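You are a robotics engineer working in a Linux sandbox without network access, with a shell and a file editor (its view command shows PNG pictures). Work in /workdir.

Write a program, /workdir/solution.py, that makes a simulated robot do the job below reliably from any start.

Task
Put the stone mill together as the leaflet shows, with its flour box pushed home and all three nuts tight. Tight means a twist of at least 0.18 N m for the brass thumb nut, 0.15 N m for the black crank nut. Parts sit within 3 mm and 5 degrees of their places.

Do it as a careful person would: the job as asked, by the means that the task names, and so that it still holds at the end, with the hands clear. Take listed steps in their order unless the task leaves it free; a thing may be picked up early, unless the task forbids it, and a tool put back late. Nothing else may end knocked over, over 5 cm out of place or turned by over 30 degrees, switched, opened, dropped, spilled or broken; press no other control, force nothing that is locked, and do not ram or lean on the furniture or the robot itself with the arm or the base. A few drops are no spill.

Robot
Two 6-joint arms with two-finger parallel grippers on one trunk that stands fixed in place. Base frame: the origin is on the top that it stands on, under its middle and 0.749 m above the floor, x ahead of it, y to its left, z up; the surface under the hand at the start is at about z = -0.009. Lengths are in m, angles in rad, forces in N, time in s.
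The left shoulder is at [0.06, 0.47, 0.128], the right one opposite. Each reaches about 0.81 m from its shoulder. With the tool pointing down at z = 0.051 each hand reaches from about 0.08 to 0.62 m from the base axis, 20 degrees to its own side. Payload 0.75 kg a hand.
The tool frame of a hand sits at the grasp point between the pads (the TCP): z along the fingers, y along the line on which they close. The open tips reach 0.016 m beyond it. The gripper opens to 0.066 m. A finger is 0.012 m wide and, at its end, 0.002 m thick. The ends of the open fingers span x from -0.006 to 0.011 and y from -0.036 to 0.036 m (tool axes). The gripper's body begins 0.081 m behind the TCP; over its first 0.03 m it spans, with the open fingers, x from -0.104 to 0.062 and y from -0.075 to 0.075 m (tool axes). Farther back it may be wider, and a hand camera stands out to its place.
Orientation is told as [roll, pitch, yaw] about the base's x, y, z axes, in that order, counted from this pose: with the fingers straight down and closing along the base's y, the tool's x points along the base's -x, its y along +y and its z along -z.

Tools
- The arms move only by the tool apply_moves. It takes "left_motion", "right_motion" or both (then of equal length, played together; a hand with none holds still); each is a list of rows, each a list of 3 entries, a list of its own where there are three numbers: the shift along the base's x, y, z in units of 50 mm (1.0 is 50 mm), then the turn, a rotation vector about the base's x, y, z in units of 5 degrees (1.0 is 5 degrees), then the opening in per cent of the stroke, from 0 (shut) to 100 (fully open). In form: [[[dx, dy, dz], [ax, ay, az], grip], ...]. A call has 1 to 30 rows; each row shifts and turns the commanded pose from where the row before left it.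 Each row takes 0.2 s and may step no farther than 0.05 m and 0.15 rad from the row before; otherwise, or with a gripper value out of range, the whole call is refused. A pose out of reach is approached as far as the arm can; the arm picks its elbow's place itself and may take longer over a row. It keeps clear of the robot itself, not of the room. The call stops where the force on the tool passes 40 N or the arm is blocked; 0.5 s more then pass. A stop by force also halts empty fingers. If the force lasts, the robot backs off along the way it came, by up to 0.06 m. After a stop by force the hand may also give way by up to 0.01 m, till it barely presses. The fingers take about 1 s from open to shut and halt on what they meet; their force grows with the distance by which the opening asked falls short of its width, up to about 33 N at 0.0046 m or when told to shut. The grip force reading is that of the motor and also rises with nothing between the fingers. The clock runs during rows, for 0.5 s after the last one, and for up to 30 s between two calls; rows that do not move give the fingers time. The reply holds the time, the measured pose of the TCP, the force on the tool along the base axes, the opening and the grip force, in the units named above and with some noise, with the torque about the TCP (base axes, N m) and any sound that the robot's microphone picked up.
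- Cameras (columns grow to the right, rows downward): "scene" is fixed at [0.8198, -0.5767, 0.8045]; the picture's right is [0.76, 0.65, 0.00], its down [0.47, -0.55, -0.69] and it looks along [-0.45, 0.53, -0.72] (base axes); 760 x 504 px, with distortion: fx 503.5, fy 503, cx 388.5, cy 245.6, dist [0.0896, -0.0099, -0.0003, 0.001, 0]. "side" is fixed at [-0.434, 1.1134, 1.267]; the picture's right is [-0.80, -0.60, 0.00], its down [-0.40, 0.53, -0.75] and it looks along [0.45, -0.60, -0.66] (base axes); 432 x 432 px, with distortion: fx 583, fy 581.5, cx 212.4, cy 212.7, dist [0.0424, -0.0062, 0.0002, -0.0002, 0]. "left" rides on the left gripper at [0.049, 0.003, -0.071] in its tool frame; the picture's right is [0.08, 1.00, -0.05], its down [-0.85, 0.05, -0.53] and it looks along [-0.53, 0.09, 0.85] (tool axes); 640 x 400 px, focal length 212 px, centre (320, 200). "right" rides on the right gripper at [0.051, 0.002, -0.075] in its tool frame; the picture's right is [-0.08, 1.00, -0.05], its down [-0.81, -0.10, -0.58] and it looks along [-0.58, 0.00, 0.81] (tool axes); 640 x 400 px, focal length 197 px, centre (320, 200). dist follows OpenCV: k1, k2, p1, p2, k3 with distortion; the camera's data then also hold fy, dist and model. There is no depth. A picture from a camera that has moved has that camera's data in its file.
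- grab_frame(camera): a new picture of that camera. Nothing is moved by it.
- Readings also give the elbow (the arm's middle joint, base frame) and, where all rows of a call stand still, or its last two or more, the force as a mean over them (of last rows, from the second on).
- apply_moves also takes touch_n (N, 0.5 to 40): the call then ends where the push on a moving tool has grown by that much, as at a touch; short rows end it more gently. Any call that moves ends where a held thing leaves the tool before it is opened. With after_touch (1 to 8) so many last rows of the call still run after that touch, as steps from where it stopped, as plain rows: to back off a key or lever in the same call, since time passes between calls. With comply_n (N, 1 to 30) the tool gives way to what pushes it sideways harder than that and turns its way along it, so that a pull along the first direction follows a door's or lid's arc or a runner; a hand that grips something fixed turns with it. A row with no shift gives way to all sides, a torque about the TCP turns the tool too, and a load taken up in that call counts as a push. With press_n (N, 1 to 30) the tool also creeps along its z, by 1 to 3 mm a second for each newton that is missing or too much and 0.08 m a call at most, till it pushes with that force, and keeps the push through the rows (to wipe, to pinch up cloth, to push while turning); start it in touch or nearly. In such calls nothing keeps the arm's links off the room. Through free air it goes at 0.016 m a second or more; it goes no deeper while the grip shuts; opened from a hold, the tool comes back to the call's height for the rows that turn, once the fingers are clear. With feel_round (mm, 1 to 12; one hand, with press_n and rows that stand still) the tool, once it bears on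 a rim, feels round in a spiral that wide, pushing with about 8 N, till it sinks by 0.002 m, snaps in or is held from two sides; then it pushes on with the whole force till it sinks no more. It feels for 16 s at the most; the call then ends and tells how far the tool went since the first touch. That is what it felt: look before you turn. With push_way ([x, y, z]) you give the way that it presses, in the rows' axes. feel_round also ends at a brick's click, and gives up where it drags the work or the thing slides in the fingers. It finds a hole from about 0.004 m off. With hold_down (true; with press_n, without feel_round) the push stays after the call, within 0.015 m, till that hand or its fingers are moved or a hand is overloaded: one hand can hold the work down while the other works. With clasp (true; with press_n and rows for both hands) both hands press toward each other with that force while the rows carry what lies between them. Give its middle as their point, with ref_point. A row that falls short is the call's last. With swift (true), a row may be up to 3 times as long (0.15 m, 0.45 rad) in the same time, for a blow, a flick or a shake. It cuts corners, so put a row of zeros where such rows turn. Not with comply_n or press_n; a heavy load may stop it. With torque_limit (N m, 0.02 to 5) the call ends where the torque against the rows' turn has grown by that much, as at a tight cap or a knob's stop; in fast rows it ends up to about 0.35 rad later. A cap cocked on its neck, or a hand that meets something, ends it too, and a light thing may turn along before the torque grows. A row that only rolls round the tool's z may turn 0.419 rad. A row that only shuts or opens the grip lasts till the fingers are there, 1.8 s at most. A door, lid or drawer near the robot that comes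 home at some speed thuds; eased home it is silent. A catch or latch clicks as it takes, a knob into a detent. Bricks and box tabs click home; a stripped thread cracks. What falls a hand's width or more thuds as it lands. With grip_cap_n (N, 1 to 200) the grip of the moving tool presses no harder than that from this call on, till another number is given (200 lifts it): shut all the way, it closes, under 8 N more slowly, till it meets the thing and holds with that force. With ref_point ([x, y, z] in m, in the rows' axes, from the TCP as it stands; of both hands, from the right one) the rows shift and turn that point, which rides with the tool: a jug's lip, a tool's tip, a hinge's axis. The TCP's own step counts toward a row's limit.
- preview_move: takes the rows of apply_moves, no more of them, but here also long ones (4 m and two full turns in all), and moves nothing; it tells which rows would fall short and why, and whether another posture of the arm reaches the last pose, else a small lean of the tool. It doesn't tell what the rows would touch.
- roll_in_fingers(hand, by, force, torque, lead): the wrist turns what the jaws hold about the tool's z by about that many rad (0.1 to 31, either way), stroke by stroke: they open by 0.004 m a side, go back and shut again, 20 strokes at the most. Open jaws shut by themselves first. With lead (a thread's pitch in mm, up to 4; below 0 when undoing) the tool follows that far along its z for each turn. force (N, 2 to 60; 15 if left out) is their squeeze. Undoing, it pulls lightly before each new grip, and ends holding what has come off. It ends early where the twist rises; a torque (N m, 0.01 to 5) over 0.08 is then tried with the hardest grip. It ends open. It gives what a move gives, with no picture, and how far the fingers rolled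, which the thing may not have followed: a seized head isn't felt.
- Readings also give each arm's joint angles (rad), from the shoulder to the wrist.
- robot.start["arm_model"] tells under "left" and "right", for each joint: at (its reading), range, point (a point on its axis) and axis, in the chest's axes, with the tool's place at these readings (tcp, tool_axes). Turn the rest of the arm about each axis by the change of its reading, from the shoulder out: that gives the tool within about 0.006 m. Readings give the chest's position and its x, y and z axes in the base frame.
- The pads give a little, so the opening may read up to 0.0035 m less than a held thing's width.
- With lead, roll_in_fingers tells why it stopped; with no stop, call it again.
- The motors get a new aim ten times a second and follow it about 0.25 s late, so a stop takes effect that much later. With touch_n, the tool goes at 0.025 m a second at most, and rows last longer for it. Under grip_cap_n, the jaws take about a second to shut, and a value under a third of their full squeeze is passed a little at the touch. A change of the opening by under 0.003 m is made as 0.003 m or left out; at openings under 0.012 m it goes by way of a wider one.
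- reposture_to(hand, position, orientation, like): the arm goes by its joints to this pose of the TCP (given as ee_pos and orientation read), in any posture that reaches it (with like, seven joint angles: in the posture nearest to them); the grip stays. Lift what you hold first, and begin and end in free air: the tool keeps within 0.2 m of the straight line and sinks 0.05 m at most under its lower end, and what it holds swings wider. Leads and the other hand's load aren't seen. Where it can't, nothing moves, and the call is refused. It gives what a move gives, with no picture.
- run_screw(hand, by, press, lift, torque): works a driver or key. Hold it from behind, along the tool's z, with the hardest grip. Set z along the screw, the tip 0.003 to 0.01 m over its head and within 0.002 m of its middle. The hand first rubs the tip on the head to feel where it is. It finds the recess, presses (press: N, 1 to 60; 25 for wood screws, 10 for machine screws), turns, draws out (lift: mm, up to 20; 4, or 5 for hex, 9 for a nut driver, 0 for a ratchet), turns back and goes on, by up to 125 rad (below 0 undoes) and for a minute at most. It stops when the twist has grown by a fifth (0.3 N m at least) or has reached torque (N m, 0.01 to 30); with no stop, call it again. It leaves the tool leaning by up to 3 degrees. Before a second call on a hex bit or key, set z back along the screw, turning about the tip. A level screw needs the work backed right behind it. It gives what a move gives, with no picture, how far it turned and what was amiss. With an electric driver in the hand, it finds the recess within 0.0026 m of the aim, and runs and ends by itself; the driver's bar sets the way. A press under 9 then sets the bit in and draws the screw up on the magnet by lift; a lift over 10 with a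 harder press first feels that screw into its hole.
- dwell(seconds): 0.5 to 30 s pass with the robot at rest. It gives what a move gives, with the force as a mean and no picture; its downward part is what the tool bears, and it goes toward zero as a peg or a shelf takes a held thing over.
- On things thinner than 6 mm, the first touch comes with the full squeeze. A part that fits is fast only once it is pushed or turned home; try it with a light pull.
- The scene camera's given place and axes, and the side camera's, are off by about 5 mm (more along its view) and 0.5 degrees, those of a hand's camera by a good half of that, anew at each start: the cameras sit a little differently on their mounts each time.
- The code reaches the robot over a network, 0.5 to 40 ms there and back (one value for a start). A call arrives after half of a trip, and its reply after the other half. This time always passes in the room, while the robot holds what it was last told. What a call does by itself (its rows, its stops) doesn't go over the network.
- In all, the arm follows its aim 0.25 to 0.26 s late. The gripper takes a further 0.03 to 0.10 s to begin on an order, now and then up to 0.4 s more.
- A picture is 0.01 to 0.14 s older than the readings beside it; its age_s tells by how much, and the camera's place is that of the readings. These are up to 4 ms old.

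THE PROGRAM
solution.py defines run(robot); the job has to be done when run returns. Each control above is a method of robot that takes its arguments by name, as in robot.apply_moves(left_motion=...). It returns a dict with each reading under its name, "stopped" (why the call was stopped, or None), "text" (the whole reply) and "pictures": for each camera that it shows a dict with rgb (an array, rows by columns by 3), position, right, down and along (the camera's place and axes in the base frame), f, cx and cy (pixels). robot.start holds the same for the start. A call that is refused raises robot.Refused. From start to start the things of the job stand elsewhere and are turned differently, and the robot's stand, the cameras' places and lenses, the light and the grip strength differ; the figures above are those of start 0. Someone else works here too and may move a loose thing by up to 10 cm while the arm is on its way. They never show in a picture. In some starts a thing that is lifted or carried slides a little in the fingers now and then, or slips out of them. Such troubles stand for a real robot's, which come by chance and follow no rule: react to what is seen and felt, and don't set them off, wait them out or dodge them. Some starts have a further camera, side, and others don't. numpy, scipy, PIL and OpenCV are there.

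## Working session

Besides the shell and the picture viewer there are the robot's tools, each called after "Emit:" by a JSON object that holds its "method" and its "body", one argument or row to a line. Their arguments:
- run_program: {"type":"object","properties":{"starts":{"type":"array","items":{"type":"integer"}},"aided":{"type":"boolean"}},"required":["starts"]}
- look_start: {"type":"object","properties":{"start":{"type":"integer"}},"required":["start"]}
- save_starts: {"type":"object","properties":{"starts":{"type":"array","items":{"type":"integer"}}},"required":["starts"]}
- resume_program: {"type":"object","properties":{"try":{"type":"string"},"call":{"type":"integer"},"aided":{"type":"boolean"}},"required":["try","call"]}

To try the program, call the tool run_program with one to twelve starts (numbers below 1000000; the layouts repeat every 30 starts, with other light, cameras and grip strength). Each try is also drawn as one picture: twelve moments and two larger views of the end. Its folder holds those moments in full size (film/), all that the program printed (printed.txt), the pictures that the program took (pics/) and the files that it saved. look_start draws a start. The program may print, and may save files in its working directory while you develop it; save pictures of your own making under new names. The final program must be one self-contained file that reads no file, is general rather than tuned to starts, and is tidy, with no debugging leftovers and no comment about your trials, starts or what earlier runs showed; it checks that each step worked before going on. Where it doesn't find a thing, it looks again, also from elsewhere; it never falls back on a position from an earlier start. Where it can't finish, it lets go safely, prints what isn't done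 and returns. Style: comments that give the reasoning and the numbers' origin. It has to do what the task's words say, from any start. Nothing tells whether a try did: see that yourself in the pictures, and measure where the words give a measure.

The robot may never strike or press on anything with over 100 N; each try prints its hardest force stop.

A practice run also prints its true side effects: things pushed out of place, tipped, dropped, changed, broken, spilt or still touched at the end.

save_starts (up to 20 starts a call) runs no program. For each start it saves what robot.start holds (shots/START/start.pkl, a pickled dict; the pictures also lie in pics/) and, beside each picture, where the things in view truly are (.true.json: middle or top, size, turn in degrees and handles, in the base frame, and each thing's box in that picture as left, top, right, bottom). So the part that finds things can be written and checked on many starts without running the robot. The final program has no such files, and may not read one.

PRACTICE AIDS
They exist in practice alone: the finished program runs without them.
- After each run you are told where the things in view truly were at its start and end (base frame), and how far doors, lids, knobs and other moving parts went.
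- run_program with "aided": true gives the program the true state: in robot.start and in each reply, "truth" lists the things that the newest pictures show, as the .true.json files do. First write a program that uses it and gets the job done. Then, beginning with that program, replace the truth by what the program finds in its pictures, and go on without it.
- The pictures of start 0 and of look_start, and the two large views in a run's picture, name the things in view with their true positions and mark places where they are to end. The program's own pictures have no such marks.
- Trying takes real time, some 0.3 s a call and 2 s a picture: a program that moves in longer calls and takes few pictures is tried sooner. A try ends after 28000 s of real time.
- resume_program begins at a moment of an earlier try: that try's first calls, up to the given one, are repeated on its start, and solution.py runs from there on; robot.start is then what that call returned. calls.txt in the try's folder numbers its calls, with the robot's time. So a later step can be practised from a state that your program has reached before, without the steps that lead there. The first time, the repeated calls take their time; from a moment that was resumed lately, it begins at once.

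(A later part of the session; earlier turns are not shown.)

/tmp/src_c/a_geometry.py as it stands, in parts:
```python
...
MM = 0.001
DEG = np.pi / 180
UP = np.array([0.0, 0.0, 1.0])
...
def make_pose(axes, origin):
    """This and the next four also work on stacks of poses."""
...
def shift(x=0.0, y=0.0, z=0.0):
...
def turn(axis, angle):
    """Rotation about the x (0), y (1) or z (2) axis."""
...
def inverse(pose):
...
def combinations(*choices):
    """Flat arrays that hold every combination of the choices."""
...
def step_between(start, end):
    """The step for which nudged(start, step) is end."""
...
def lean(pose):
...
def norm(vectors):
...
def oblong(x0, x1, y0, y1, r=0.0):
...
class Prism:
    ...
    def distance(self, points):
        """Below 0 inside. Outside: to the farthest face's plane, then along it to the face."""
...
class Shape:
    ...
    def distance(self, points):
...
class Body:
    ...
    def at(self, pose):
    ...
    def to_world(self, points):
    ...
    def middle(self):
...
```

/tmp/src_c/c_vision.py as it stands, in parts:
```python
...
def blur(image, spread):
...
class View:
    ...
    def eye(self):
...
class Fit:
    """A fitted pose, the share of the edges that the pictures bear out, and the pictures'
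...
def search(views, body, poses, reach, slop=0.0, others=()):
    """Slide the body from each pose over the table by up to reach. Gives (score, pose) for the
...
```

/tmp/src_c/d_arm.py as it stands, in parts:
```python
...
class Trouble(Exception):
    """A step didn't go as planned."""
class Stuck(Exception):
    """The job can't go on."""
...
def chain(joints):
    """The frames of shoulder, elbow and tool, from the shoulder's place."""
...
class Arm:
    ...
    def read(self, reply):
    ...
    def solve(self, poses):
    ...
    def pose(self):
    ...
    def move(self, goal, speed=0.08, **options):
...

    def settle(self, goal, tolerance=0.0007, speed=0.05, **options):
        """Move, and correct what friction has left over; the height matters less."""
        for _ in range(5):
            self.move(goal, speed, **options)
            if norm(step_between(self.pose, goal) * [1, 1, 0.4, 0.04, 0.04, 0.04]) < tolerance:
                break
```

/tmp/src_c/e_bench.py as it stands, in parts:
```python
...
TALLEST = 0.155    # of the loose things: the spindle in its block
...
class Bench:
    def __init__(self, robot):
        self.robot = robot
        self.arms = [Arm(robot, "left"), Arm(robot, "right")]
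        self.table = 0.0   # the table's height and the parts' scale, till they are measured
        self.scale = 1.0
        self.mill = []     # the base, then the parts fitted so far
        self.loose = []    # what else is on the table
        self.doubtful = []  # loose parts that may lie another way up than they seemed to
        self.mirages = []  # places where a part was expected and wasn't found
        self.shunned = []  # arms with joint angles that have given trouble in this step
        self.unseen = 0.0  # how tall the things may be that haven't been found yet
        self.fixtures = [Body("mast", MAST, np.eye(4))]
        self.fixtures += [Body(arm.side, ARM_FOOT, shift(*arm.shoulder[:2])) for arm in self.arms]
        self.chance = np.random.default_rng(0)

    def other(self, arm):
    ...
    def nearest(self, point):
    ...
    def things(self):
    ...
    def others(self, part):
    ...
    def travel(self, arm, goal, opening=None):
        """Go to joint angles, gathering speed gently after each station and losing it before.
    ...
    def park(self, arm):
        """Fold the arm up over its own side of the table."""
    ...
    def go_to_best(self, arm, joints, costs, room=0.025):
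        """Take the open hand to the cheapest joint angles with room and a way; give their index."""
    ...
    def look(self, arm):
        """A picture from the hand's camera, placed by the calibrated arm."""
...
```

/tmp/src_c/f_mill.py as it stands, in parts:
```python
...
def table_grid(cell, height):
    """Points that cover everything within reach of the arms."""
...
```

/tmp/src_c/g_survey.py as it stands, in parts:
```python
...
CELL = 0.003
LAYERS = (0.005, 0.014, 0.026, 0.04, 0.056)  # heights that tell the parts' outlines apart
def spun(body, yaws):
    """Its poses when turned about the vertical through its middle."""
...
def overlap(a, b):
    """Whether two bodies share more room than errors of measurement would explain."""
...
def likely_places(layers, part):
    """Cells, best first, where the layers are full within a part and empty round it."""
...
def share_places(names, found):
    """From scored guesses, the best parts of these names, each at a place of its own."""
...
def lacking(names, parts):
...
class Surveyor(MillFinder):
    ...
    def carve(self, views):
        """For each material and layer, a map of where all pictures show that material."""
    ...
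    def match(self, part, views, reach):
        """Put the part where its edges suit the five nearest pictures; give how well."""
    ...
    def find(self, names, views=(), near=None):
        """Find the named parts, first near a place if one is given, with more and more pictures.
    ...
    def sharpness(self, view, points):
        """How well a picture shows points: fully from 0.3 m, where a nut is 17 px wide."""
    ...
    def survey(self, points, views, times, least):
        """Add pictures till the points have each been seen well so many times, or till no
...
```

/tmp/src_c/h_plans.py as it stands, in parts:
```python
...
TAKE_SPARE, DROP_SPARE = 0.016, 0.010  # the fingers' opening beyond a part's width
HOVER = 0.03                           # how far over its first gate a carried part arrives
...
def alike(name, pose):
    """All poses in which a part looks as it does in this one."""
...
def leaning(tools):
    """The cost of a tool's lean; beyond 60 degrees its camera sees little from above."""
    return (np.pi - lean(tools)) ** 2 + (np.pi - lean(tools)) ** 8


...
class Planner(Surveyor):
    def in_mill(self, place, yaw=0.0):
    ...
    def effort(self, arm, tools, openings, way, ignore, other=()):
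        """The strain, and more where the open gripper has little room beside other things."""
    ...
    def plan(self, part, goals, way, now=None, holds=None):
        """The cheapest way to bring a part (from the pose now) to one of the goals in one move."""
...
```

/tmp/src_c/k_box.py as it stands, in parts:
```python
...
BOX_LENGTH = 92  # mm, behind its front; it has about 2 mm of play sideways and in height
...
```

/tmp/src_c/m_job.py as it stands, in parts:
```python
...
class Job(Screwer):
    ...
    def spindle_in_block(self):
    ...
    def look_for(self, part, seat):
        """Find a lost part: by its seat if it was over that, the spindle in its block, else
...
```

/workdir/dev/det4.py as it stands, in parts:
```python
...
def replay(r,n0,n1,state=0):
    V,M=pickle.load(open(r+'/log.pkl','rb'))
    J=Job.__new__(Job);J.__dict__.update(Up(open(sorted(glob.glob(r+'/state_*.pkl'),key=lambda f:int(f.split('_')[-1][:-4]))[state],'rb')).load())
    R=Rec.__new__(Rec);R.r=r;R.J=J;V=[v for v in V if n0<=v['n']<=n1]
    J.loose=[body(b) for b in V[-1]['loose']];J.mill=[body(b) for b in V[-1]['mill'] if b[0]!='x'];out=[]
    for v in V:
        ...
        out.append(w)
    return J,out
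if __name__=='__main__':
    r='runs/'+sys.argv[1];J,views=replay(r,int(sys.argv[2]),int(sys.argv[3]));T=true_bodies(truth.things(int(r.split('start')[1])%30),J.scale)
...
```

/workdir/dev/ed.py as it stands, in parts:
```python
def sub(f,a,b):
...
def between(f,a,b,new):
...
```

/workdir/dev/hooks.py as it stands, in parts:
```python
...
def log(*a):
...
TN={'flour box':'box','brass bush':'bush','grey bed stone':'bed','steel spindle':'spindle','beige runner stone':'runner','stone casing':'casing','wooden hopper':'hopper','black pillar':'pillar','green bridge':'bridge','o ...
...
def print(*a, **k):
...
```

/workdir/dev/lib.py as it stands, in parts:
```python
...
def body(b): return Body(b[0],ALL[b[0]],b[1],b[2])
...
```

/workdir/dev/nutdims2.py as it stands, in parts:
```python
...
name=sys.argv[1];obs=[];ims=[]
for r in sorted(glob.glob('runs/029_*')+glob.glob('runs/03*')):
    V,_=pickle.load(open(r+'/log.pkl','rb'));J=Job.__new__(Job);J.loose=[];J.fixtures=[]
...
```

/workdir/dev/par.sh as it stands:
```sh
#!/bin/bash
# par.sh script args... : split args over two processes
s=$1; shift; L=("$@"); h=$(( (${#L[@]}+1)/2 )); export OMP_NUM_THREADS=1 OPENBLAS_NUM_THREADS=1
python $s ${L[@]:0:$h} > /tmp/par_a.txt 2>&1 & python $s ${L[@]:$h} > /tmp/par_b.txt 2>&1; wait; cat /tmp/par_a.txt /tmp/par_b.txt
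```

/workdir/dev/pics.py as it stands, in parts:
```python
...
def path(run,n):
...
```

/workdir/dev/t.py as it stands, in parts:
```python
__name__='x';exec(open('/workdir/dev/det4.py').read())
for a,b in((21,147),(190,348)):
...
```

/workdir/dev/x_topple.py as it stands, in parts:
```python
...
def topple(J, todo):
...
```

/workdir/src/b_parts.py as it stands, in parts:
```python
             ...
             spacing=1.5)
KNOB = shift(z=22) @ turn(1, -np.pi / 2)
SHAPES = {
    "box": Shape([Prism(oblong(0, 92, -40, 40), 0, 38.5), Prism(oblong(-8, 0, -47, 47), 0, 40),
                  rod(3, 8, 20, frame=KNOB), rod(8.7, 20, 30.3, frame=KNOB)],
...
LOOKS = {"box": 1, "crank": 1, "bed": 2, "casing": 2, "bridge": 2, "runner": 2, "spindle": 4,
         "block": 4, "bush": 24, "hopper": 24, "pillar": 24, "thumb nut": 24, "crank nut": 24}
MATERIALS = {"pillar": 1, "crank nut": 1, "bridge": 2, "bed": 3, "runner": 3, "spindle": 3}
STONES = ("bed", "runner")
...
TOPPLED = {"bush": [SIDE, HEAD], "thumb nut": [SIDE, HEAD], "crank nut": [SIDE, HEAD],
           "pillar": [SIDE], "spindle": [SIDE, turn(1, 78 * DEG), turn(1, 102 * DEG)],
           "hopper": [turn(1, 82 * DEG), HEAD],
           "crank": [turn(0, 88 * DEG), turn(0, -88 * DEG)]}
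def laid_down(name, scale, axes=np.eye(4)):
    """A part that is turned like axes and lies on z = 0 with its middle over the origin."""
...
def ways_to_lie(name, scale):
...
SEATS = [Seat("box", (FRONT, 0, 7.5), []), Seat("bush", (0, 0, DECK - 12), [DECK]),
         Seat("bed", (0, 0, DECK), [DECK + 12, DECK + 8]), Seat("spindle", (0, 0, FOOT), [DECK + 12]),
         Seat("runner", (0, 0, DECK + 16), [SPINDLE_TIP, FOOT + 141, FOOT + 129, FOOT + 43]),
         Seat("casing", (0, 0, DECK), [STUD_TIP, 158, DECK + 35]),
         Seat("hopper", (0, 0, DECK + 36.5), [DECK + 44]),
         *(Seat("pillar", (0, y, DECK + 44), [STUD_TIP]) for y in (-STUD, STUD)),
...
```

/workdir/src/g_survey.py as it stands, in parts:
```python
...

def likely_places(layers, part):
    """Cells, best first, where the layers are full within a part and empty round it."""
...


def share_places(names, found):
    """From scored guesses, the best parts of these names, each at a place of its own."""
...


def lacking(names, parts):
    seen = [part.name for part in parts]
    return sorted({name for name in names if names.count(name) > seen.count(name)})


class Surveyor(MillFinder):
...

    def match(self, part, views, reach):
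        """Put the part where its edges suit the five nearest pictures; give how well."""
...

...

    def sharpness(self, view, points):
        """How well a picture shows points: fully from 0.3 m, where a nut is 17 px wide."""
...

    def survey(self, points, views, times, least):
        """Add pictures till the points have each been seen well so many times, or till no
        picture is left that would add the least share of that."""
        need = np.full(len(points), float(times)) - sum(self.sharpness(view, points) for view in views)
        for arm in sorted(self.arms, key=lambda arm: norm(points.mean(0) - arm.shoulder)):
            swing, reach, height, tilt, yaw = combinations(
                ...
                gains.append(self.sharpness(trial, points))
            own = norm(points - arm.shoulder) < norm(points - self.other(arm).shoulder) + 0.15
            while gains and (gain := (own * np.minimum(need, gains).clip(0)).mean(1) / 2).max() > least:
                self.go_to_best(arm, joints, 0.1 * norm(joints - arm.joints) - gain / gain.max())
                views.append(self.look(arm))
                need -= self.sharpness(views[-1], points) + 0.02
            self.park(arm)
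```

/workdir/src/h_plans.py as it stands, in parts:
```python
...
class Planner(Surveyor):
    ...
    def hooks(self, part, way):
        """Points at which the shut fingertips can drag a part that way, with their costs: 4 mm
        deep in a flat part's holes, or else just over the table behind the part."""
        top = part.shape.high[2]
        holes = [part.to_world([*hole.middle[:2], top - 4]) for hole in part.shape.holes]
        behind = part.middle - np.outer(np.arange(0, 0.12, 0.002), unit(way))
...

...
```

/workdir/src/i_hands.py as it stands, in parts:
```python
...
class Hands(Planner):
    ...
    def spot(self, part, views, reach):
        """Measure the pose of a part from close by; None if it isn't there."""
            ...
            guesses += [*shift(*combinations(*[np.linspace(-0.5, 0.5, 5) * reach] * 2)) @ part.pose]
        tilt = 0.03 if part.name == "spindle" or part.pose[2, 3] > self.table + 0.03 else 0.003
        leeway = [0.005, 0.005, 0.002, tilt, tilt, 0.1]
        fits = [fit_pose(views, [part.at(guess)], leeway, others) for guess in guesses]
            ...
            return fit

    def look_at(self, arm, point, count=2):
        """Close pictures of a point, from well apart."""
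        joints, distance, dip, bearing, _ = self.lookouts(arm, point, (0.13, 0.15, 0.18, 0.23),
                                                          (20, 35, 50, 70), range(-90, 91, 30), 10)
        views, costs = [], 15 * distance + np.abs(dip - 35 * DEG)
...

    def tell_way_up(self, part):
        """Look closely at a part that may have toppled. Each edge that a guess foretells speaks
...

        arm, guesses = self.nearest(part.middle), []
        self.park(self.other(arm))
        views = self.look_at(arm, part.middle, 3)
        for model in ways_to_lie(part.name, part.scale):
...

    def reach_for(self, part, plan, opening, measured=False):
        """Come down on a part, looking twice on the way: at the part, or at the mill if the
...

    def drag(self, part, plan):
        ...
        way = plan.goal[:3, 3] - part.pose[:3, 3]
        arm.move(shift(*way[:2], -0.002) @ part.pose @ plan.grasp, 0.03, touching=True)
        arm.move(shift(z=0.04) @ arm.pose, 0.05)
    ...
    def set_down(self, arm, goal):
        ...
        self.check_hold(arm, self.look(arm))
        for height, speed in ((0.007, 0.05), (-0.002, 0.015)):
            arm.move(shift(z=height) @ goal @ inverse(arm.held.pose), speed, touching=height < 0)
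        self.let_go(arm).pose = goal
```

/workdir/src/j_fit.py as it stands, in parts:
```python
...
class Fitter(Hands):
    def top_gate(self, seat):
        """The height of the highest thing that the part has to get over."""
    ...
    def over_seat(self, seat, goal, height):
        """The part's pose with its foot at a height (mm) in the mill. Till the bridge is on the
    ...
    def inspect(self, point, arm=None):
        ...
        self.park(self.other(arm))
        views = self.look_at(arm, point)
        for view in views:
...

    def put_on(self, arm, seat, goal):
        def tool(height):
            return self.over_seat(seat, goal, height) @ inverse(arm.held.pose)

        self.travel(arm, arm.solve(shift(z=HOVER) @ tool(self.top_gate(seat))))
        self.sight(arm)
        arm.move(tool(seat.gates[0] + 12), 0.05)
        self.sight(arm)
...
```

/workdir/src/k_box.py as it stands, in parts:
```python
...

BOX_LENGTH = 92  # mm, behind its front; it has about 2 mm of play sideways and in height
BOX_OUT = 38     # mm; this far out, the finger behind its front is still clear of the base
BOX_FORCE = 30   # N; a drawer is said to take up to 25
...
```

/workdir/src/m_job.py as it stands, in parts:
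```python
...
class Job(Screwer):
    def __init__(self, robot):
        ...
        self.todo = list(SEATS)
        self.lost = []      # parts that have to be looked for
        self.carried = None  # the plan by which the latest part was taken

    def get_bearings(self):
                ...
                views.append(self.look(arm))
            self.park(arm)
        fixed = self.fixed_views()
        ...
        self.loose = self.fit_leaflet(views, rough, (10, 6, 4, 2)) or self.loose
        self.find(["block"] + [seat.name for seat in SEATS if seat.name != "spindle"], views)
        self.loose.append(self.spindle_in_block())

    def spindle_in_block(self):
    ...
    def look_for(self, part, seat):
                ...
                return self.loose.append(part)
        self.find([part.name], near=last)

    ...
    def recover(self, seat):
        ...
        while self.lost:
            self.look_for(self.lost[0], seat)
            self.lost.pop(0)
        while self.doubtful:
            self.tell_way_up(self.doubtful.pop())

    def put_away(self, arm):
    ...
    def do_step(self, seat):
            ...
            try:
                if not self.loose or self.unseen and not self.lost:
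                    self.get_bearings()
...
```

```bash
cd /workdir && grep -v "settle\|anchor\|    to " runs/030_start222/out.log | awk -F'[][ ]' '$2>=335 && $2<=470' | cut -c1-220
```

```text
[339 791s]   spot bush sup 0.67 n 172 [-1.   2.   0.   0.   0.  -0.9] z 0.0 
[341 792s]   spot bush sup 0.65 n 164 [ 0.3 -0.4 -0.3  0.   0.  -1.1] z -0.3 
[347 798s]   hold sup 0.68 n 134 [-0.4  0.1  0.5  0.2  0.3 -0.1] w 18.8
[347 798s] DROPPING bush
[351 804s] PRINT At the bush: the bush slipped out of the fingers.
[371 838s] IDENT 5 1/1 bush:68^180
[381 866s] WAYUP bush [ 231.   -126.      7.69] [ 0.  0. -1.] [([0.167, -0.161, 0.049], -98.0, 1, [0.037, 0.061])]
[381 866s] REACH bush right cost 13.2 tilt 130 w 20 [ 231.   -126.     19.71] -> [ 110.79 -112.73    5.33]
[387 897s]   spot bush sup 0.62 n 139 [-2.7  1.6  0.  -0.   0.  -1.1] z 24.1 
[389 898s]   spot bush sup 0.67 n 130 [-0.3 -0.  -0.3 -0.   0.  -2.6] z 23.8 
[399 907s]   hold sup 0.67 n 71 [-3.8 -0.   7.7 -0.1  0.5  0.1] w 18.6
[402 914s]   hold sup 0.58 n 73 [ 0.4  0.1 -1.1 -0.1 -0.2  0.1] w 18.6
[406 919s] REACH bush left cost 4.8 tilt 40 w 20 [ 110.79 -112.73    5.33] -> [120.   315.    -4.33]
[416 954s]   spot bush sup 0.69 n 199 [-2.4 -2.9  1.   0.  -0.   1.7] z 10.7 
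[418 956s]   spot bush sup 0.68 n 205 [ 1.5  1.1  0.4  0.  -0.  -0.1] z 11.1 
[424 961s]   hold sup 0.66 n 175 [ 0.7 -0.2  1.  -0.1 -0.2 -0. ] w 18.8
[428 972s]   hold sup 0.64 n 175 [ 0.6 -0.1 -0.  -0.1  0.6 -0. ] w 18.8
[432 977s] REACH bush left cost 3.2 tilt 0 w 20 [120.   315.    -4.33] -> [336.89 141.08  49.27]
[437 985s]   spot bush sup 0.68 n 149 [ 1.4 -1.2  0.1  0.   0.   1.2] z 0.1 
[439 987s]   spot bush sup 0.62 n 163 [ 0.2  0.2 -1.  -0.   0.  -2.2] z -0.9 
[445 992s]   hold sup 0.73 n 143 [-0.6  0.   0.4 -0.1  0.   0. ] w 18.9
[449 1000s]   hold sup 0.65 n 147 [ 0.2 -0.   0.  -0.   0.6  0. ] w 18.9
[451 1002s]   hold sup 0.63 n 142 [ 0.1 -0.  -0.1  0.   0.  -0. ] w 18.9
[457 1015s]   hold sup 0.53 n 118 [ 0.1 -0.  -0.2  0.   0.1 -0. ] w 18.9
[457 1015s]  EASE bush True 5 [ -0.1  -0.4  53.6  -0.    0.  135.2] [([-5.8, 1.3, 53.2], -25, 1)]
[460 1019s]  SEEN bush 1 0.47 [ -0.1  -0.6  55.   -0.4  -0.4 134.8] [([-5.8, 1.3, 53.2], -25, 0)]
[469 1036s]  SEEN bush 2 0.64 [ -0.4  -0.4  53.8   0.3  -0.3 134.9] [([-5.8, 1.3, 53.2], -25, 0)]
[469 1036s] STATE before bed cpu 315 ['525392']
[469 1036s] ===== bed
[469 1036s] REACH bed left cost 3.1 tilt 0 w 58 [245.   452.    -4.33] -> [336.89 141.08  61.3 ]
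```

```bash
cd /workdir && cat > dev/lostreplay.py <<'E'
# candidates of each logged search for a lost part
exec(open('/workdir/dev/det4.py').read().split("if __name__")[0])
import re
def cases():
    for r in sorted(glob.glob('runs/029_*')+glob.glob('runs/03*')):
        L=open(r+'/out.log').read().split('\n');n0=None;k=0
        for l in L:
            m=re.match(r"\[(\d+) .*PRINT At the .*: the (.*) (slipped|isn't where|had to be|has come)",l)
            if m: n0,name=int(m[1]),m[2]
            m=re.match(r"\[(\d+) .*IDENT \d+ ./1 ?(.*)",l)
            if m and n0:
                if m[2].startswith('block'): n0=int(m[1])+4;continue
                k+=1;yield r,name,n0,int(m[1]);n0=None
if __name__=='__main__':
  seen=set()
  for r,name,n0,n1 in cases():
    if sys.argv[1:] and r[-3:] not in sys.argv: continue
    V,_=pickle.load(open(r+'/log.pkl','rb'))
    J,views=replay(r,n0,n1);g=table_grid(CELL,J.table);L=J.carve(views)
    T={tuple(t['centre']):t for v in V if n0<=v['n']<=n1 for t in v['truth'] if TN.get(t['name'])==name}
    last=np.mean([v.eye+v.pose[:3,2]*(v.eye[2]/-v.pose[2,2]) for v in views],0)
    rows=[]
    for m in ways_to_lie(name,J.scale):
        import builtins
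        box={}
        old=peaks
        def peaks(s,a,b): box['s']=s;return old(s,a,b)
        pl=likely_places(L[MATERIALS.get(name,0)],m);peaks=old
        for i in [i for i in pl if norm(g[i]-last)<.3][:5]:
            p=m.at(shift(*g[i])@m.pose);s=J.match(p,views,.015)
            rows.append((s,box['s'][i],lean(m.pose)/DEG,min([norm(p.middle[:2]-c[:2]) for c in T] or [9])*1000,norm(g[i]-last)*1000))
    rows.sort(reverse=True)
    print(r[-3:],name,n0,[t['tilt'] for t in T.values()],' '.join('%.2f/%.2f^%d%s'%(s,b,l,'*' if d<25 else '@%d'%e) for s,b,l,d,e in rows[:9]),flush=True)
E
dev/par.sh dev/lostreplay.py 180 181 182 183 185 188 190 193 197 199 200 203 217 219 231 226 222 224 232 221 216 214 225 228 2>&1 | cut -c1-230
```

```text
Traceback (most recent call last):
  File "/workdir/dev/lostreplay.py", line 30, in <module>
    p=m.at(shift(*g[i])@m.pose);s=J.match(p,views,.015)
                                  ~~~~~~~^^^^^^^^^^^^^^
  File "/workdir/src/g_survey.py", line 147, in match
    score -= 0.04 * sum(norm(place - part.middle) < 0.02 for place in self.mirages)
                                                                      ^^^^^^^^^^^^
AttributeError: 'Job' object has no attribute 'mirages'
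216 box 201 [0] 0.67/0.52^0@125
216 box 280 [0] 0.69/0.51^0@154
217 spindle 418 [105] 0.65/0.42^90@236 0.57/0.41^78@210 0.54/0.35^78@264 0.53/0.35^78* 0.53/0.38^78@196 0.52/0.34^78@294 0.50/0.37^102@155 0.50/0.47^90@113 0.50/0.41^102@92
217 spindle 478 [105] 0.66/0.38^102@207 0.61/0.41^102* 0.60/0.38^90@190 0.59/0.38^90@13 0.57/0.44^90* 0.56/0.49^102@14 0.54/0.38^78@175 0.51/0.39^78* 0.50/0.30^102@191
219 bed 311 [0] 0.71/0.55^0*
219 casing 480 [0] 0.76/0.54^0* 0.26/0.17^0@132 0.23/0.20^0@167 0.23/0.14^0@53 0.19/0.13^0@119
219 casing 503 [0, 0] 0.71/0.56^0* 0.25/0.19^0* 0.20/0.18^0@171
219 thumb nut 749 [0, 0] 0.80/0.54^0* 0.74/0.61^180* 0.58/0.75^90*
219 thumb nut 912 [0, 180] 0.79/0.60^0* 0.78/0.66^180* 0.62/0.73^90*
219 crank 1130 [0] 0.79/0.74^0* 0.52/0.15^88@245 0.49/0.27^0@144 0.48/0.19^88@165 0.45/0.24^88@168 0.45/0.14^88@185 0.45/0.25^0@151 0.42/0.52^88* 0.41/0.35^88*
219 crank nut 1224 [180] 0.75/0.52^0* 0.75/0.52^180* 0.63/0.72^90* 0.46/0.31^90@282 0.44/0.25^180@282 0.41/0.24^0@281
221 spindle 400 [90] 0.55/0.32^78@267 0.53/0.15^78@142 0.48/0.12^90@141 0.46/0.19^102@294 0.45/0.09^102@167 0.43/0.10^102@239 0.39/0.16^78@202 0.38/0.11^90@182 0.37/0.11^102@262
221 spindle 546 [90] 0.41/0.13^102@284 0.40/0.15^78@170 0.39/0.12^90@253 0.39/0.09^78@233 0.38/0.11^102@162 0.37/0.15^78@205 0.34/0.09^102@221 0.34/0.12^102@134 0.33/0.13^90@150
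221 spindle 621 [90] 0.59/0.40^90@104 0.56/0.40^90@216 0.50/0.34^102@119 0.50/0.42^102@289 0.50/0.43^90@292 0.49/0.28^78@208 0.49/0.20^78@54 0.49/0.28^78@283 0.47/0.39^78@128
221 spindle 683 [90] 0.69/0.21^90@168 0.67/0.19^78@227 0.64/0.20^78@249 0.57/0.19^102@222 0.56/0.38^90@269 0.56/0.29^90@97 0.55/0.27^78@264 0.54/0.18^102@147 0.54/0.31^90@148
221 spindle 744 [90] 0.63/0.25^78@287 0.61/0.21^78@261 0.58/0.13^90@163 0.56/0.23^90@136 0.55/0.10^90@183 0.55/0.12^102@235 0.53/0.16^102@179 0.53/0.29^90@95 0.52/0.16^102@151
222 casing 208 [0] 0.80/0.51^0* 0.26/0.19^0@150 0.25/0.15^0@70 0.23/0.16^0@136 0.19/0.18^0@205
222 bush 351 [1] 0.79/0.65^180@72 0.73/0.64^0@72 0.67/0.62^90@71
222 pillar 714 [0, 0] 0.74/0.46^0* 0.62/0.08^90@270 0.60/0.39^90@260 0.48/0.08^90@148 0.47/0.10^90@232 0.35/0.20^90* 0.26/0.21^0@289 0.22/0.41^0@257 0.17/0.10^0@280
222 thumb nut 1085 [90, 0] 0.71/0.06^180@183 0.70/0.12^90@177 0.65/0.07^90@149 0.65/0.07^90@222 0.60/0.07^180@225 0.57/0.05^180@155 0.57/0.08^90@188 0.56/0.16^0@222 0.54/0.16^180@226
222 thumb nut 1119 [90, 0] 0.64/0.56^90@228 0.61/0.48^90@121 0.60/0.51^180@274 0.58/0.46^0@277 0.55/0.38^90@272 0.52/0.44^90@92 0.47/0.34^0@271 0.44/0.38^90@197 0.34/0.42^0@229
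222 thumb nut 1151 [90, 0] 0.56/0.35^90@49 0.52/0.29^0@274 0.52/0.48^90@189 0.51/0.33^90@272 0.49/0.34^90@97 0.46/0.33^180@274 0.32/0.37^0@189 0.32/0.25^0@91 0.31/0.27^90@220
222 thumb nut 1180 [90, 0] 0.47/0.36^90@261 0.42/0.26^90@285 0.39/0.36^90@229 0.35/0.26^90@212 0.35/0.27^90@218 0.17/0.31^0@261 0.16/0.30^180@230 0.16/0.24^0@209 0.16/0.24^0@215
224 hopper 172 [0] 0.80/0.46^0* 0.54/0.31^180* 0.44/0.26^82* 0.41/0.32^82* 0.23/0.16^0@46 0.23/0.09^180@18 0.17/0.09^180@82 0.14/0.08^0@58 0.09/0.07^180@68
224 runner 486 [0] 0.72/0.48^0* 0.59/0.05^0@114 0.54/0.06^0@85
224 hopper 628 [0] 0.83/0.50^0* 0.59/0.16^0* 0.52/0.37^180* 0.45/0.29^82* 0.33/0.08^180* 0.32/0.25^82* 0.25/0.08^180* 0.12/0.07^180@165 0.07/0.06^180@182
224 bridge 778 [0] 
224 thumb nut 916 [0, 0] 0.78/0.64^0* 0.75/0.70^180* 0.61/0.79^90* 0.25/0.34^180@276 0.21/0.36^90@274 0.21/0.32^0@276
224 thumb nut 977 [90, 0] 0.37/0.13^180@207 0.37/0.13^0@209 0.36/0.15^90@211
224 thumb nut 1254 [90, 0] 
224 thumb nut 1523 [90, 0] 0.64/0.24^90@167 0.57/0.34^90@96 0.55/0.34^90@113 0.44/0.36^90@123 0.38/0.23^90@78 0.31/0.23^180@99 0.29/0.22^0@99 0.24/0.25^180@118 0.19/0.25^0@122
224 thumb nut 1549 [90, 0] 0.53/0.20^90@131 0.42/0.37^90@255 0.39/0.25^90@205 0.38/0.21^90@107 0.31/0.29^0@252 0.30/0.15^180@131 0.29/0.31^180@252 0.22/0.18^180@107 0.22/0.17^180@125
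226 bush 344 [90] 0.76/0.72^90* 0.65/0.84^180* 0.48/0.84^0*
226 thumb nut 800 [0, 180] 0.81/0.74^180* 0.80/0.70^0* 0.52/0.85^90*
226 crank nut 1247 [180] 0.82/0.33^0* 0.80/0.32^180* 0.70/0.10^180@287 0.60/0.39^90* 0.55/0.16^90@285 0.20/0.10^0@282
231 bush 309 [51] 0.60/0.69^180* 0.59/0.52^90* 0.44/0.71^0*
232 hopper 508 [0, 0] 0.75/0.49^0* 0.51/0.41^180* 0.45/0.31^82* 0.32/0.15^0* 0.00/0.08^180@105
```

```bash
cd /workdir && cat > dev/t.py <<'E'
import pickle,glob,collections
c=collections.Counter();n=0
for r in sorted(glob.glob('runs/02[2379]_*')+glob.glob('runs/03*')):
    try: V,_=pickle.load(open(r+'/log.pkl','rb'))
    except Exception as e: continue
    n+=1
    for k in {(t['name'],t['tilt']) for v in V if v['n']<140 for t in v['truth'] if t.get('tilt',0)>5}: c[k]+=1
print(n,c)
E
python dev/t.py
```

```text
60 Counter()
```

```bash
cd /workdir && rm -rf /tmp/src_d && cp -r src /tmp/src_d && cat > /tmp/e.py <<'E'
import sys;sys.path.insert(0,'/workdir/dev')
from ed import *
# ---- survey
between('src/g_survey.py','def likely_places(layers, part):','def share_places','''def patch_scores(layers, part):
    """A map of how much fuller the layers are within a part than round it."""
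    reach = int((part.radius + 0.014) / CELL)
    steps = np.arange(-reach, reach + 1) * CELL
    z, x, y = np.meshgrid(LAYERS, steps, steps, indexing="ij")
    best = 0
    for yaw in np.arange(0, np.pi, 15 * DEG):
        gap = part.at(turn(2, yaw) @ part.pose).distance(np.stack([x, y, z], -1))
        inside, around = gap < 0.002, (gap > 0.006) & (gap < 0.014)
        kernels = np.float32(inside / inside.sum() - around / around.sum())
        best = np.maximum(best, sum(map(cv2.filter2D, layers, [-1] * len(LAYERS), kernels)))
    return best


''')
sub('src/g_survey.py','''def lacking(names, parts):
    seen = [part.name for part in parts]
    return sorted({name for name in names if names.count(name) > seen.count(name)})
''','''def lacking(names, parts):
    seen = [part.name for part in parts]
    return [name for k, name in enumerate(names) if names[:k].count(name) >= seen.count(name)]
''')
between('src/g_survey.py','    def match(self, part, views, reach):','    def sharpness','''    def match(self, part, views):
        """Put the part where its edges suit the five nearest pictures; give how well. A patch
        tells the middle of a lopsided thing like the box only to within half its radius."""
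        probes = part.to_world(part.shape.corners[::5])
        views = sorted(views, key=lambda view: -self.sharpness(view, probes).sum()
                       + norm(view.eye - part.middle))[:5]
        looks = 1 if lean(part.pose) > 0.5 else 24 if part.name in STONES else LOOKS[part.name]
        reach = part.radius / 2 if LOOKS[part.name] == 1 else 0.015
        for yaws in (range(0, 360 // looks, 15), [-8, -4, 0, 4, 8] if looks < 24 else [0]):
            score, part.pose = search(views, part, spun(part, np.radians(yaws)), reach, 0.003,
                                      self.things())[0]
        return 0 if any(overlap(part, other) for other in self.loose) else score

    def guesses(self, model, layers, views, ranks, centre=0, radius=0.8):
        """Try a part that lies like the model at some of its likeliest places in a circle.
        Gives how well the edges suit, how well the patch does, and the part."""
        grid = table_grid(CELL, self.table)
        patches = patch_scores(layers[MATERIALS.get(model.name, 0)], model)
        patches *= (norm(grid - centre) < radius) & (norm(grid) < 0.8)
        # The stones differ by 3 mm in height, and the runner is the warmer in colour.
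        tint = ({"bed": -0.3, "runner": 0.3}.get(model.name, 0)
                * np.minimum(blur(np.sqrt(layers[0, 1]), 6) - 0.2, 0.2))
        for index in peaks(patches, 13, 0.05)[ranks]:
            part = model.at(shift(*grid[index]) @ model.pose)
            yield self.match(part, views) + tint[index], patches[index], part

    def identify(self, names, views):
        """Those of the named parts that the pictures show standing. Each is tried at its
        likeliest places, and whatever is still missing then at the next likeliest."""
        layers, found, parts = self.carve(views), [], []
        for first, last in ((0, 4), (4, 16)):
            for name in sorted(set(lacking(names, parts))):
                tries = 2 if LOOKS[name] > 2 else 1  # the small round parts are much alike
                found += [(score, part) for score, _, part in self.guesses(
                    laid_down(name, self.scale), layers, views, slice(first * tries, last * tries))]
            parts = share_places(names, found)
        return parts

    def take_stock(self, names, views):
        """Find the named parts with more and more pictures; give the names of those not found."""
        for times, least in ((2, 0.012), (2.5, 0.004)):
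            self.survey(views, times, least)
            parts = self.identify(names, views)
            if len(parts) == len(names):
                break
        self.loose += parts
        return lacking(names, parts)

''')
sub('src/g_survey.py','''    def survey(self, points, views, times, least):
        """Add pictures till the points have each been seen well so many times, or till no
        picture is left that would add the least share of that."""
        need = np.full(len(points), float(times)) - sum(self.sharpness(view, points) for view in views)
''','''    def survey(self, views, times, least, centre=0, radius=0.8):
        """Add pictures till the free table within a circle has been seen well so many times, or
        till no picture is left that would add the least share of that."""
        points = table_grid(0.03, self.table + 0.01).reshape(-1, 3)
        points = points[(norm(points) < 0.73) & (points[:, 0] > -0.13)
                        & (np.min([body.distance(points) for body in self.things()], 0) > 0)]
        points = points[norm(points - centre) <= max(radius, np.sort(norm(points - centre))[40])]
        need = times - sum((self.sharpness(view, points) for view in views), np.zeros(len(points)))
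''')
between('src/g_survey.py','            own = norm(points - arm.shoulder)','            self.park(arm)','''            own = norm(points - arm.shoulder) < norm(points - self.other(arm).shoulder) + 0.15
            gains = own * np.reshape(gains, (-1, len(points)))
            while (gain := np.minimum(need, gains).clip(0).mean(1) / 2).max(initial=0) > least:
                costs = 0.1 * norm(joints - arm.joints) - gain / gain.max()
                gains[self.go_to_best(arm, joints, costs)] = 0
                views.append(self.look(arm))
                need -= self.sharpness(views[-1], points) + 0.02
''')
# ---- hands
between('src/i_hands.py','    def tell_way_up(self, part):','    def reach_for','''    def tell_way_up(self, part, views):
        """Measure a part that may have toppled, or may lean on something; False if it isn't
        there. Each edge that a guess foretells speaks for it if it is seen, and else against it."""
        def weigh(pose):
            fits = []
            for view in views:
                part.pose = pose
                fits.append(self.spot(part, [view], 0.004) or Fit(pose))
            return (sum(fit.count * (fit.support - 0.33) for fit in fits),
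                    np.median([fit.support for fit in fits]), pose)

        def lying(middle, turns, reach):
            poses = [shift(*middle[:2], self.table) @ laid_down(part.name, part.scale, axes).pose
                     for axes in make_pose(turns[:, :3, :3], np.zeros(3))]
            return [pose for _, pose in search(views, part, poses, reach, 0.002, self.others(part))]

        def propped(pose):
            for step in (14 * DEG, 7 * DEG, 3.5 * DEG):
                x, y, z = combinations(*[[0, -step, step]] * 3)
                turns = turn(0, x) @ turn(1, y) @ turn(2, z) @ pose
                pose = lying(part.at(pose).middle, turns, 0.008)[0]
            return pose

        def around(axes):
            level = abs(axes[2, 2]) > 0.99
            yaws = np.radians(range(0, 360 // LOOKS[part.name] ** level - 9, 10))
            return lying(part.middle, turn(2, yaws) @ axes, max(part.radius / 2, 0.015))

        guesses = [around(model.pose) for model in ways_to_lie(part.name, part.scale)]
        halfway = [around(turn(1, tilt * DEG)) for tilt in (45, 135) if LOOKS[part.name] == 24]
        found = [weigh(pose) for poses in guesses for pose in poses[:6]]
        if max(found, key=lambda item: item[0])[1] < 0.58:
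            found += [weigh(propped(pose)) for poses in guesses + halfway for pose in poses[:2]]
        _, support, part.pose = max(found, key=lambda item: item[0])
        return support > 0.45

    def track_down(self, name, last):
        """Search the table in widening circles round the place where a part was last, and in the
        end all over again, in case it was moved meanwhile. The likeliest patches get a close
        look, unless the part is plain to see and can't topple."""
        views, tried = [], []
        for radius, least, views in ((0.15, 0.06, views), (0.35, 0.02, views), (2, 0.004, views),
                                     (2, 0.004, [])):
            self.survey(views, 2.5, least, last, radius)
            layers = self.carve(views)
            found = [(score - 0.04 * sum(norm(place - part.middle) < 0.02 for place in self.mirages),
                      patch, part) for model in ways_to_lie(name, self.scale) for score, patch, part
                     in self.guesses(model, layers, views, slice(6), last, radius + 0.05)]
            for score, patch, part in sorted(found, key=lambda item: -item[0] - item[1])[:6]:
                if score + patch < 0.8 or any(norm((part.middle - place)[:2]) < 0.025 for place in tried):
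                    continue
                self.loose.append(part)
                tried.append(part.middle)
                with contextlib.suppress(Trouble):
                    if (score > 0.68 and name not in TOPPLED
                            or self.tell_way_up(part, self.look_at(self.nearest(part.middle), part.middle, 3))):
                        return
                self.loose.remove(part)
        raise Stuck(f"the {name} is nowhere to be seen")

''')
sub('src/i_hands.py','''        """Close pictures of a point, from well apart."""
''','''        """Close pictures of a point, from well apart."""
        self.park(self.other(arm))
''')
sub('src/j_fit.py','''        self.park(self.other(arm))
        views = self.look_at(arm, point)''','''        views = self.look_at(arm, point)''')
sub('src/i_hands.py','''        tilt = 0.03 if part.name == "spindle" or part.pose[2, 3] > self.table + 0.03 else 0.003
''','''        if part.name == "box":  # its tray looks the same back to front
            guesses.append(guesses[1] @ shift(BOX_LENGTH * part.scale * MM) @ turn(2, np.pi))
        flat = abs(np.sin(2 * lean(part.pose))) < 0.05 and part.pose[2, 3] < self.table + 0.03
        tilt = 0.003 if flat and part.name != "spindle" else 0.03
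''')
sub('src/k_box.py','BOX_LENGTH = 92  # mm, behind its front; it has about 2 mm of play sideways and in height\n','')
sub('src/b_parts.py','KNOB = shift(z=22)','BOX_LENGTH = 92  # behind its front; the box has about 2 mm of play sideways and in height\nKNOB = shift(z=22)')
sub('src/b_parts.py','oblong(0, 92, -40, 40)','oblong(0, BOX_LENGTH, -40, 40)')
sub('src/e_bench.py','        self.doubtful = []  # loose parts that may lie another way up than they seemed to\n','')
# ---- settle, set_down, drag
between('src/d_arm.py','    def settle(self',None,'''    def settle(self, goal, tolerance=0.0007, speed=0.05, **options):
        """Move, and correct what friction has left over; the height matters less. Friction never
        leaves 5 mm twice over, so then something is in the way, and pressing on won't help."""
        for count in range(5):
            arrived = self.move(goal, speed, **options)
            miss = step_between(self.pose, goal)
            if (norm(miss * [1, 1, 0.4, 0.04, 0.04, 0.04]) < tolerance
                    or count and (not arrived or norm(miss[:3]) > 0.005)):
                break
''')
sub('src/i_hands.py','''((0.007, 0.05), (-0.002, 0.015)):
            arm.move(shift(z=height) @ goal @ inverse(arm.held.pose), speed, touching=height < 0)''','''((0.007, 0.05), (0, 0.015)):
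            arm.move(shift(z=height) @ goal @ inverse(arm.held.pose), speed, touching=not height)''')
sub('src/i_hands.py','''        arm.move(shift(*way[:2], -0.002) @ part.pose @ plan.grasp, 0.03, touching=True)''','''        arm.move(shift(*way[:2], -0.001) @ arm.pose, 0.03, touching=True)''')
sub('src/h_plans.py','with their costs: 4 mm\n','with their costs: 3 mm\n')
sub('src/h_plans.py','top - 4])','top - 3])')
# ---- job
sub('src/m_job.py','''        self.find(["block"] + [seat.name for seat in SEATS if seat.name != "spindle"], views)
        self.loose.append(self.spindle_in_block())
''','''        names = ["block"] + [seat.name for seat in SEATS if seat.name != "spindle"]
        missing = self.take_stock(names, views)
        if "block" in missing:
            missing.append("spindle")
        else:
            self.loose.append(self.spindle_in_block())
        self.lost = [laid_down(name, self.scale) for name in missing]
''')
sub('src/m_job.py','''        self.lost = []      # parts that have to be looked for
''','''        self.lost = None     # after the first look round: the parts that have to be looked for
''')
sub('src/m_job.py','if not self.loose or self.unseen and not self.lost:','if self.lost is None:')
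sub('src/m_job.py','self.find([part.name], near=last)','self.track_down(part.name, last)')
sub('src/m_job.py','''            self.look_for(self.lost[0], seat)
            self.lost.pop(0)
        while self.doubtful:
            self.tell_way_up(self.doubtful.pop())
''','''            self.unseen = TALLEST if self.lost[0].name == "block" else 0.03
            self.look_for(self.lost[0], seat)
            self.lost.pop(0)
        self.unseen = 0.0
''')
E
python /tmp/e.py && grep -n "settle" runs/029_start18*/out.log | awk '{print $4}' | sort | uniq -c; cat > dev/t.py <<'E'
exec(open('/workdir/dev/lib.py').read())
import re
# size of what is left after the 2nd and later moves of settle
out=[]
for r in sorted(glob.glob('runs/029_*')+glob.glob('runs/030*')):
    V,M=pickle.load(open(r+'/log.pkl','rb'));D={m['n']:m for m in M}
    for n,k in re.findall(r'\[(\d+) \d+s\]   settle (\d+)',open(r+'/out.log').read()):
        n,k=int(n),int(k)
        for j in range(n-k+2,n+1):
            m=D.get(j)
            if m and len(m['path']):
                e=norm(chain(m['q1'])[2][:3,3]-chain(m['path'][-1])[2][:3,3])*1000;out.append(e)
                if e>4.5: print(r[-3:],j,round(e,1),np.round(m['F']),end='; ')
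print(len(out),np.percentile(out,[50,90,99]))
E
python dev/t.py
```

```text
    525 1
     46 2
     25 3
     14 4
     12 5
182 283 5.3 [ 10. -27.  -7.]; 183 219 13.8 [ 4. 10. -1.]; 183 220 12.8 [ 1. 24. -3.]; 183 221 12.9 [ 20. -25.  -3.]; 183 222 12.8 [ 20. -25.  -5.]; 183 290 7.4 [ 13. -10.  -4.]; 183 873 5.5 [ 1. -2. -7.]; 183 900 5.7 [ 10. -23.   3.]; 183 908 5.0 [  7. -14.   0.]; 185 594 5.8 [-1.  6. -8.]; 185 713 6.2 [-7. 10. -2.]; 185 960 4.9 [10.  8.  4.]; 190 855 5.8 [ 6.  6. -5.]; 193 484 4.7 [-9. 21. -0.]; 221 486 4.9 [-6. 17. 11.]; 221 487 5.3 [-0.  8. 15.]; 221 488 4.9 [-4. 13. 14.]; 221 489 4.9 [-2.  9. 17.]; 222 1269 14.5 [ 8. 11.  2.]; 222 1271 14.4 [ 8. 10.  3.]; 222 1273 14.6 [ 7. 10.  2.]; 222 1275 15.3 [ 8. 11.  3.]; 224 769 5.1 [-2.  0.  4.]; 224 771 5.0 [-1. -4. 39.]; 224 772 5.1 [-1. -0.  3.]; 224 774 5.1 [-1.  0.  3.]; 224 1041 10.2 [ 6. -8. 15.]; 224 1042 9.0 [ 2. -5. 13.]; 224 1043 8.0 [-7.  1. 11.]; 224 1044 7.5 [ 3. -6. 16.]; 228 170 4.6 [-6. 18. 26.]; 232 588 5.7 [ -4. -14.   2.]; 232 590 5.4 [ 6. 26. -3.]; 507 [ 1.71  3.63 12.93]
```

```bash
cd /workdir && cat > /tmp/e.py <<'E'
import sys;sys.path.insert(0,'/workdir/dev')
from ed import *
between('src/d_arm.py','    def settle(self',None,'''    def settle(self, goal, tolerance=0.0007, speed=0.05):
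        """Move, and correct what friction has left over; the height matters less. A tool that
        stays put over 4 mm short is blocked, and pressing on won't help."""
        for _ in range(5):
            before = self.pose
            self.move(goal, speed)
            miss, gone = step_between(self.pose, goal), step_between(before, self.pose)
            if (norm(miss * [1, 1, 0.4, 0.04, 0.04, 0.04]) < tolerance
                    or norm(miss[:3]) > 0.004 and norm(gone[:3]) < 0.001):
                break
''')
sub('src/h_plans.py','''    """The cost of a tool's lean; beyond 60 degrees its camera sees little from above."""
    return (np.pi - lean(tools)) ** 2 + (np.pi - lean(tools)) ** 8
''','''    """The cost of a tool's lean, steep beyond 60 degrees, and of that of the camera's sight of
    the fingertips: from the side, it can't tell well how far off a held part is."""
    tool, sight = np.pi - lean(tools), np.pi - lean(tools @ turn(1, -27 * DEG))
    return tool ** 2 + tool ** 8 + (sight / 1.25) ** 8
''')
sub('src/j_fit.py','''    def put_on(self, arm, seat, goal):
        def tool(height):
            return self.over_seat(seat, goal, height) @ inverse(arm.held.pose)

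        self.travel(arm, arm.solve(shift(z=HOVER) @ tool(self.top_gate(seat))))
        self.sight(arm)
''','''    def seat_goals(self, seat):
        """The poses in which a part may end in a seat, and the way it comes by."""
        rise = (self.top_gate(seat) - seat.place[2]) * self.scale * MM + HOVER
        return alike(seat.name, self.in_mill(seat.place, seat.yaw)), rise * UP

    def put_on(self, arm, seat):
        """Bring the held part over its seat, anew if it has slid on the way, and lower it."""
        def tool(height):
            return self.over_seat(seat, goal, height) @ inverse(arm.held.pose)

        goals, way = self.seat_goals(seat)
        for _ in range(3):
            hold = arm.held.pose
            costs = self.effort(arm, goals @ inverse(hold), arm.opening + 0.0015 + DROP_SPARE, way, [])
            if not np.isfinite(costs.min()):
                raise Trouble(f"the {seat.name} has slid too far in the fingers")
            goal = goals[costs.argmin()]
            self.travel(arm, arm.solve(shift(z=HOVER) @ tool(self.top_gate(seat))))
            self.sight(arm)
            if norm(step_between(hold, arm.held.pose)[3:]) < 10 * DEG:
                break
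''')
E
python /tmp/e.py; grep -h "  hold" runs/029_start*/out.log runs/030_start*/out.log | python -c "
import sys,re,numpy as np
A=np.array([[float(x) for x in re.findall(r'\[([^\]]*)\]',l)[1].split()] for l in sys.stdin])
print(len(A));np.set_printoptions(precision=1,suppress=True);print(np.percentile(np.abs(A),[50,90,97,99,100],axis=0))"
```

```text
1074
[[ 0.2  0.1  0.2  0.1  0.2  0.1]
 [ 1.   0.3  0.9  0.5  1.4  0.4]
 [ 2.   0.8  2.2  1.1  2.6  0.7]
 [ 3.7  1.1  6.   1.9  5.   1.2]
 [16.2  2.7 11.2  2.9 19.6  3.5]]
```

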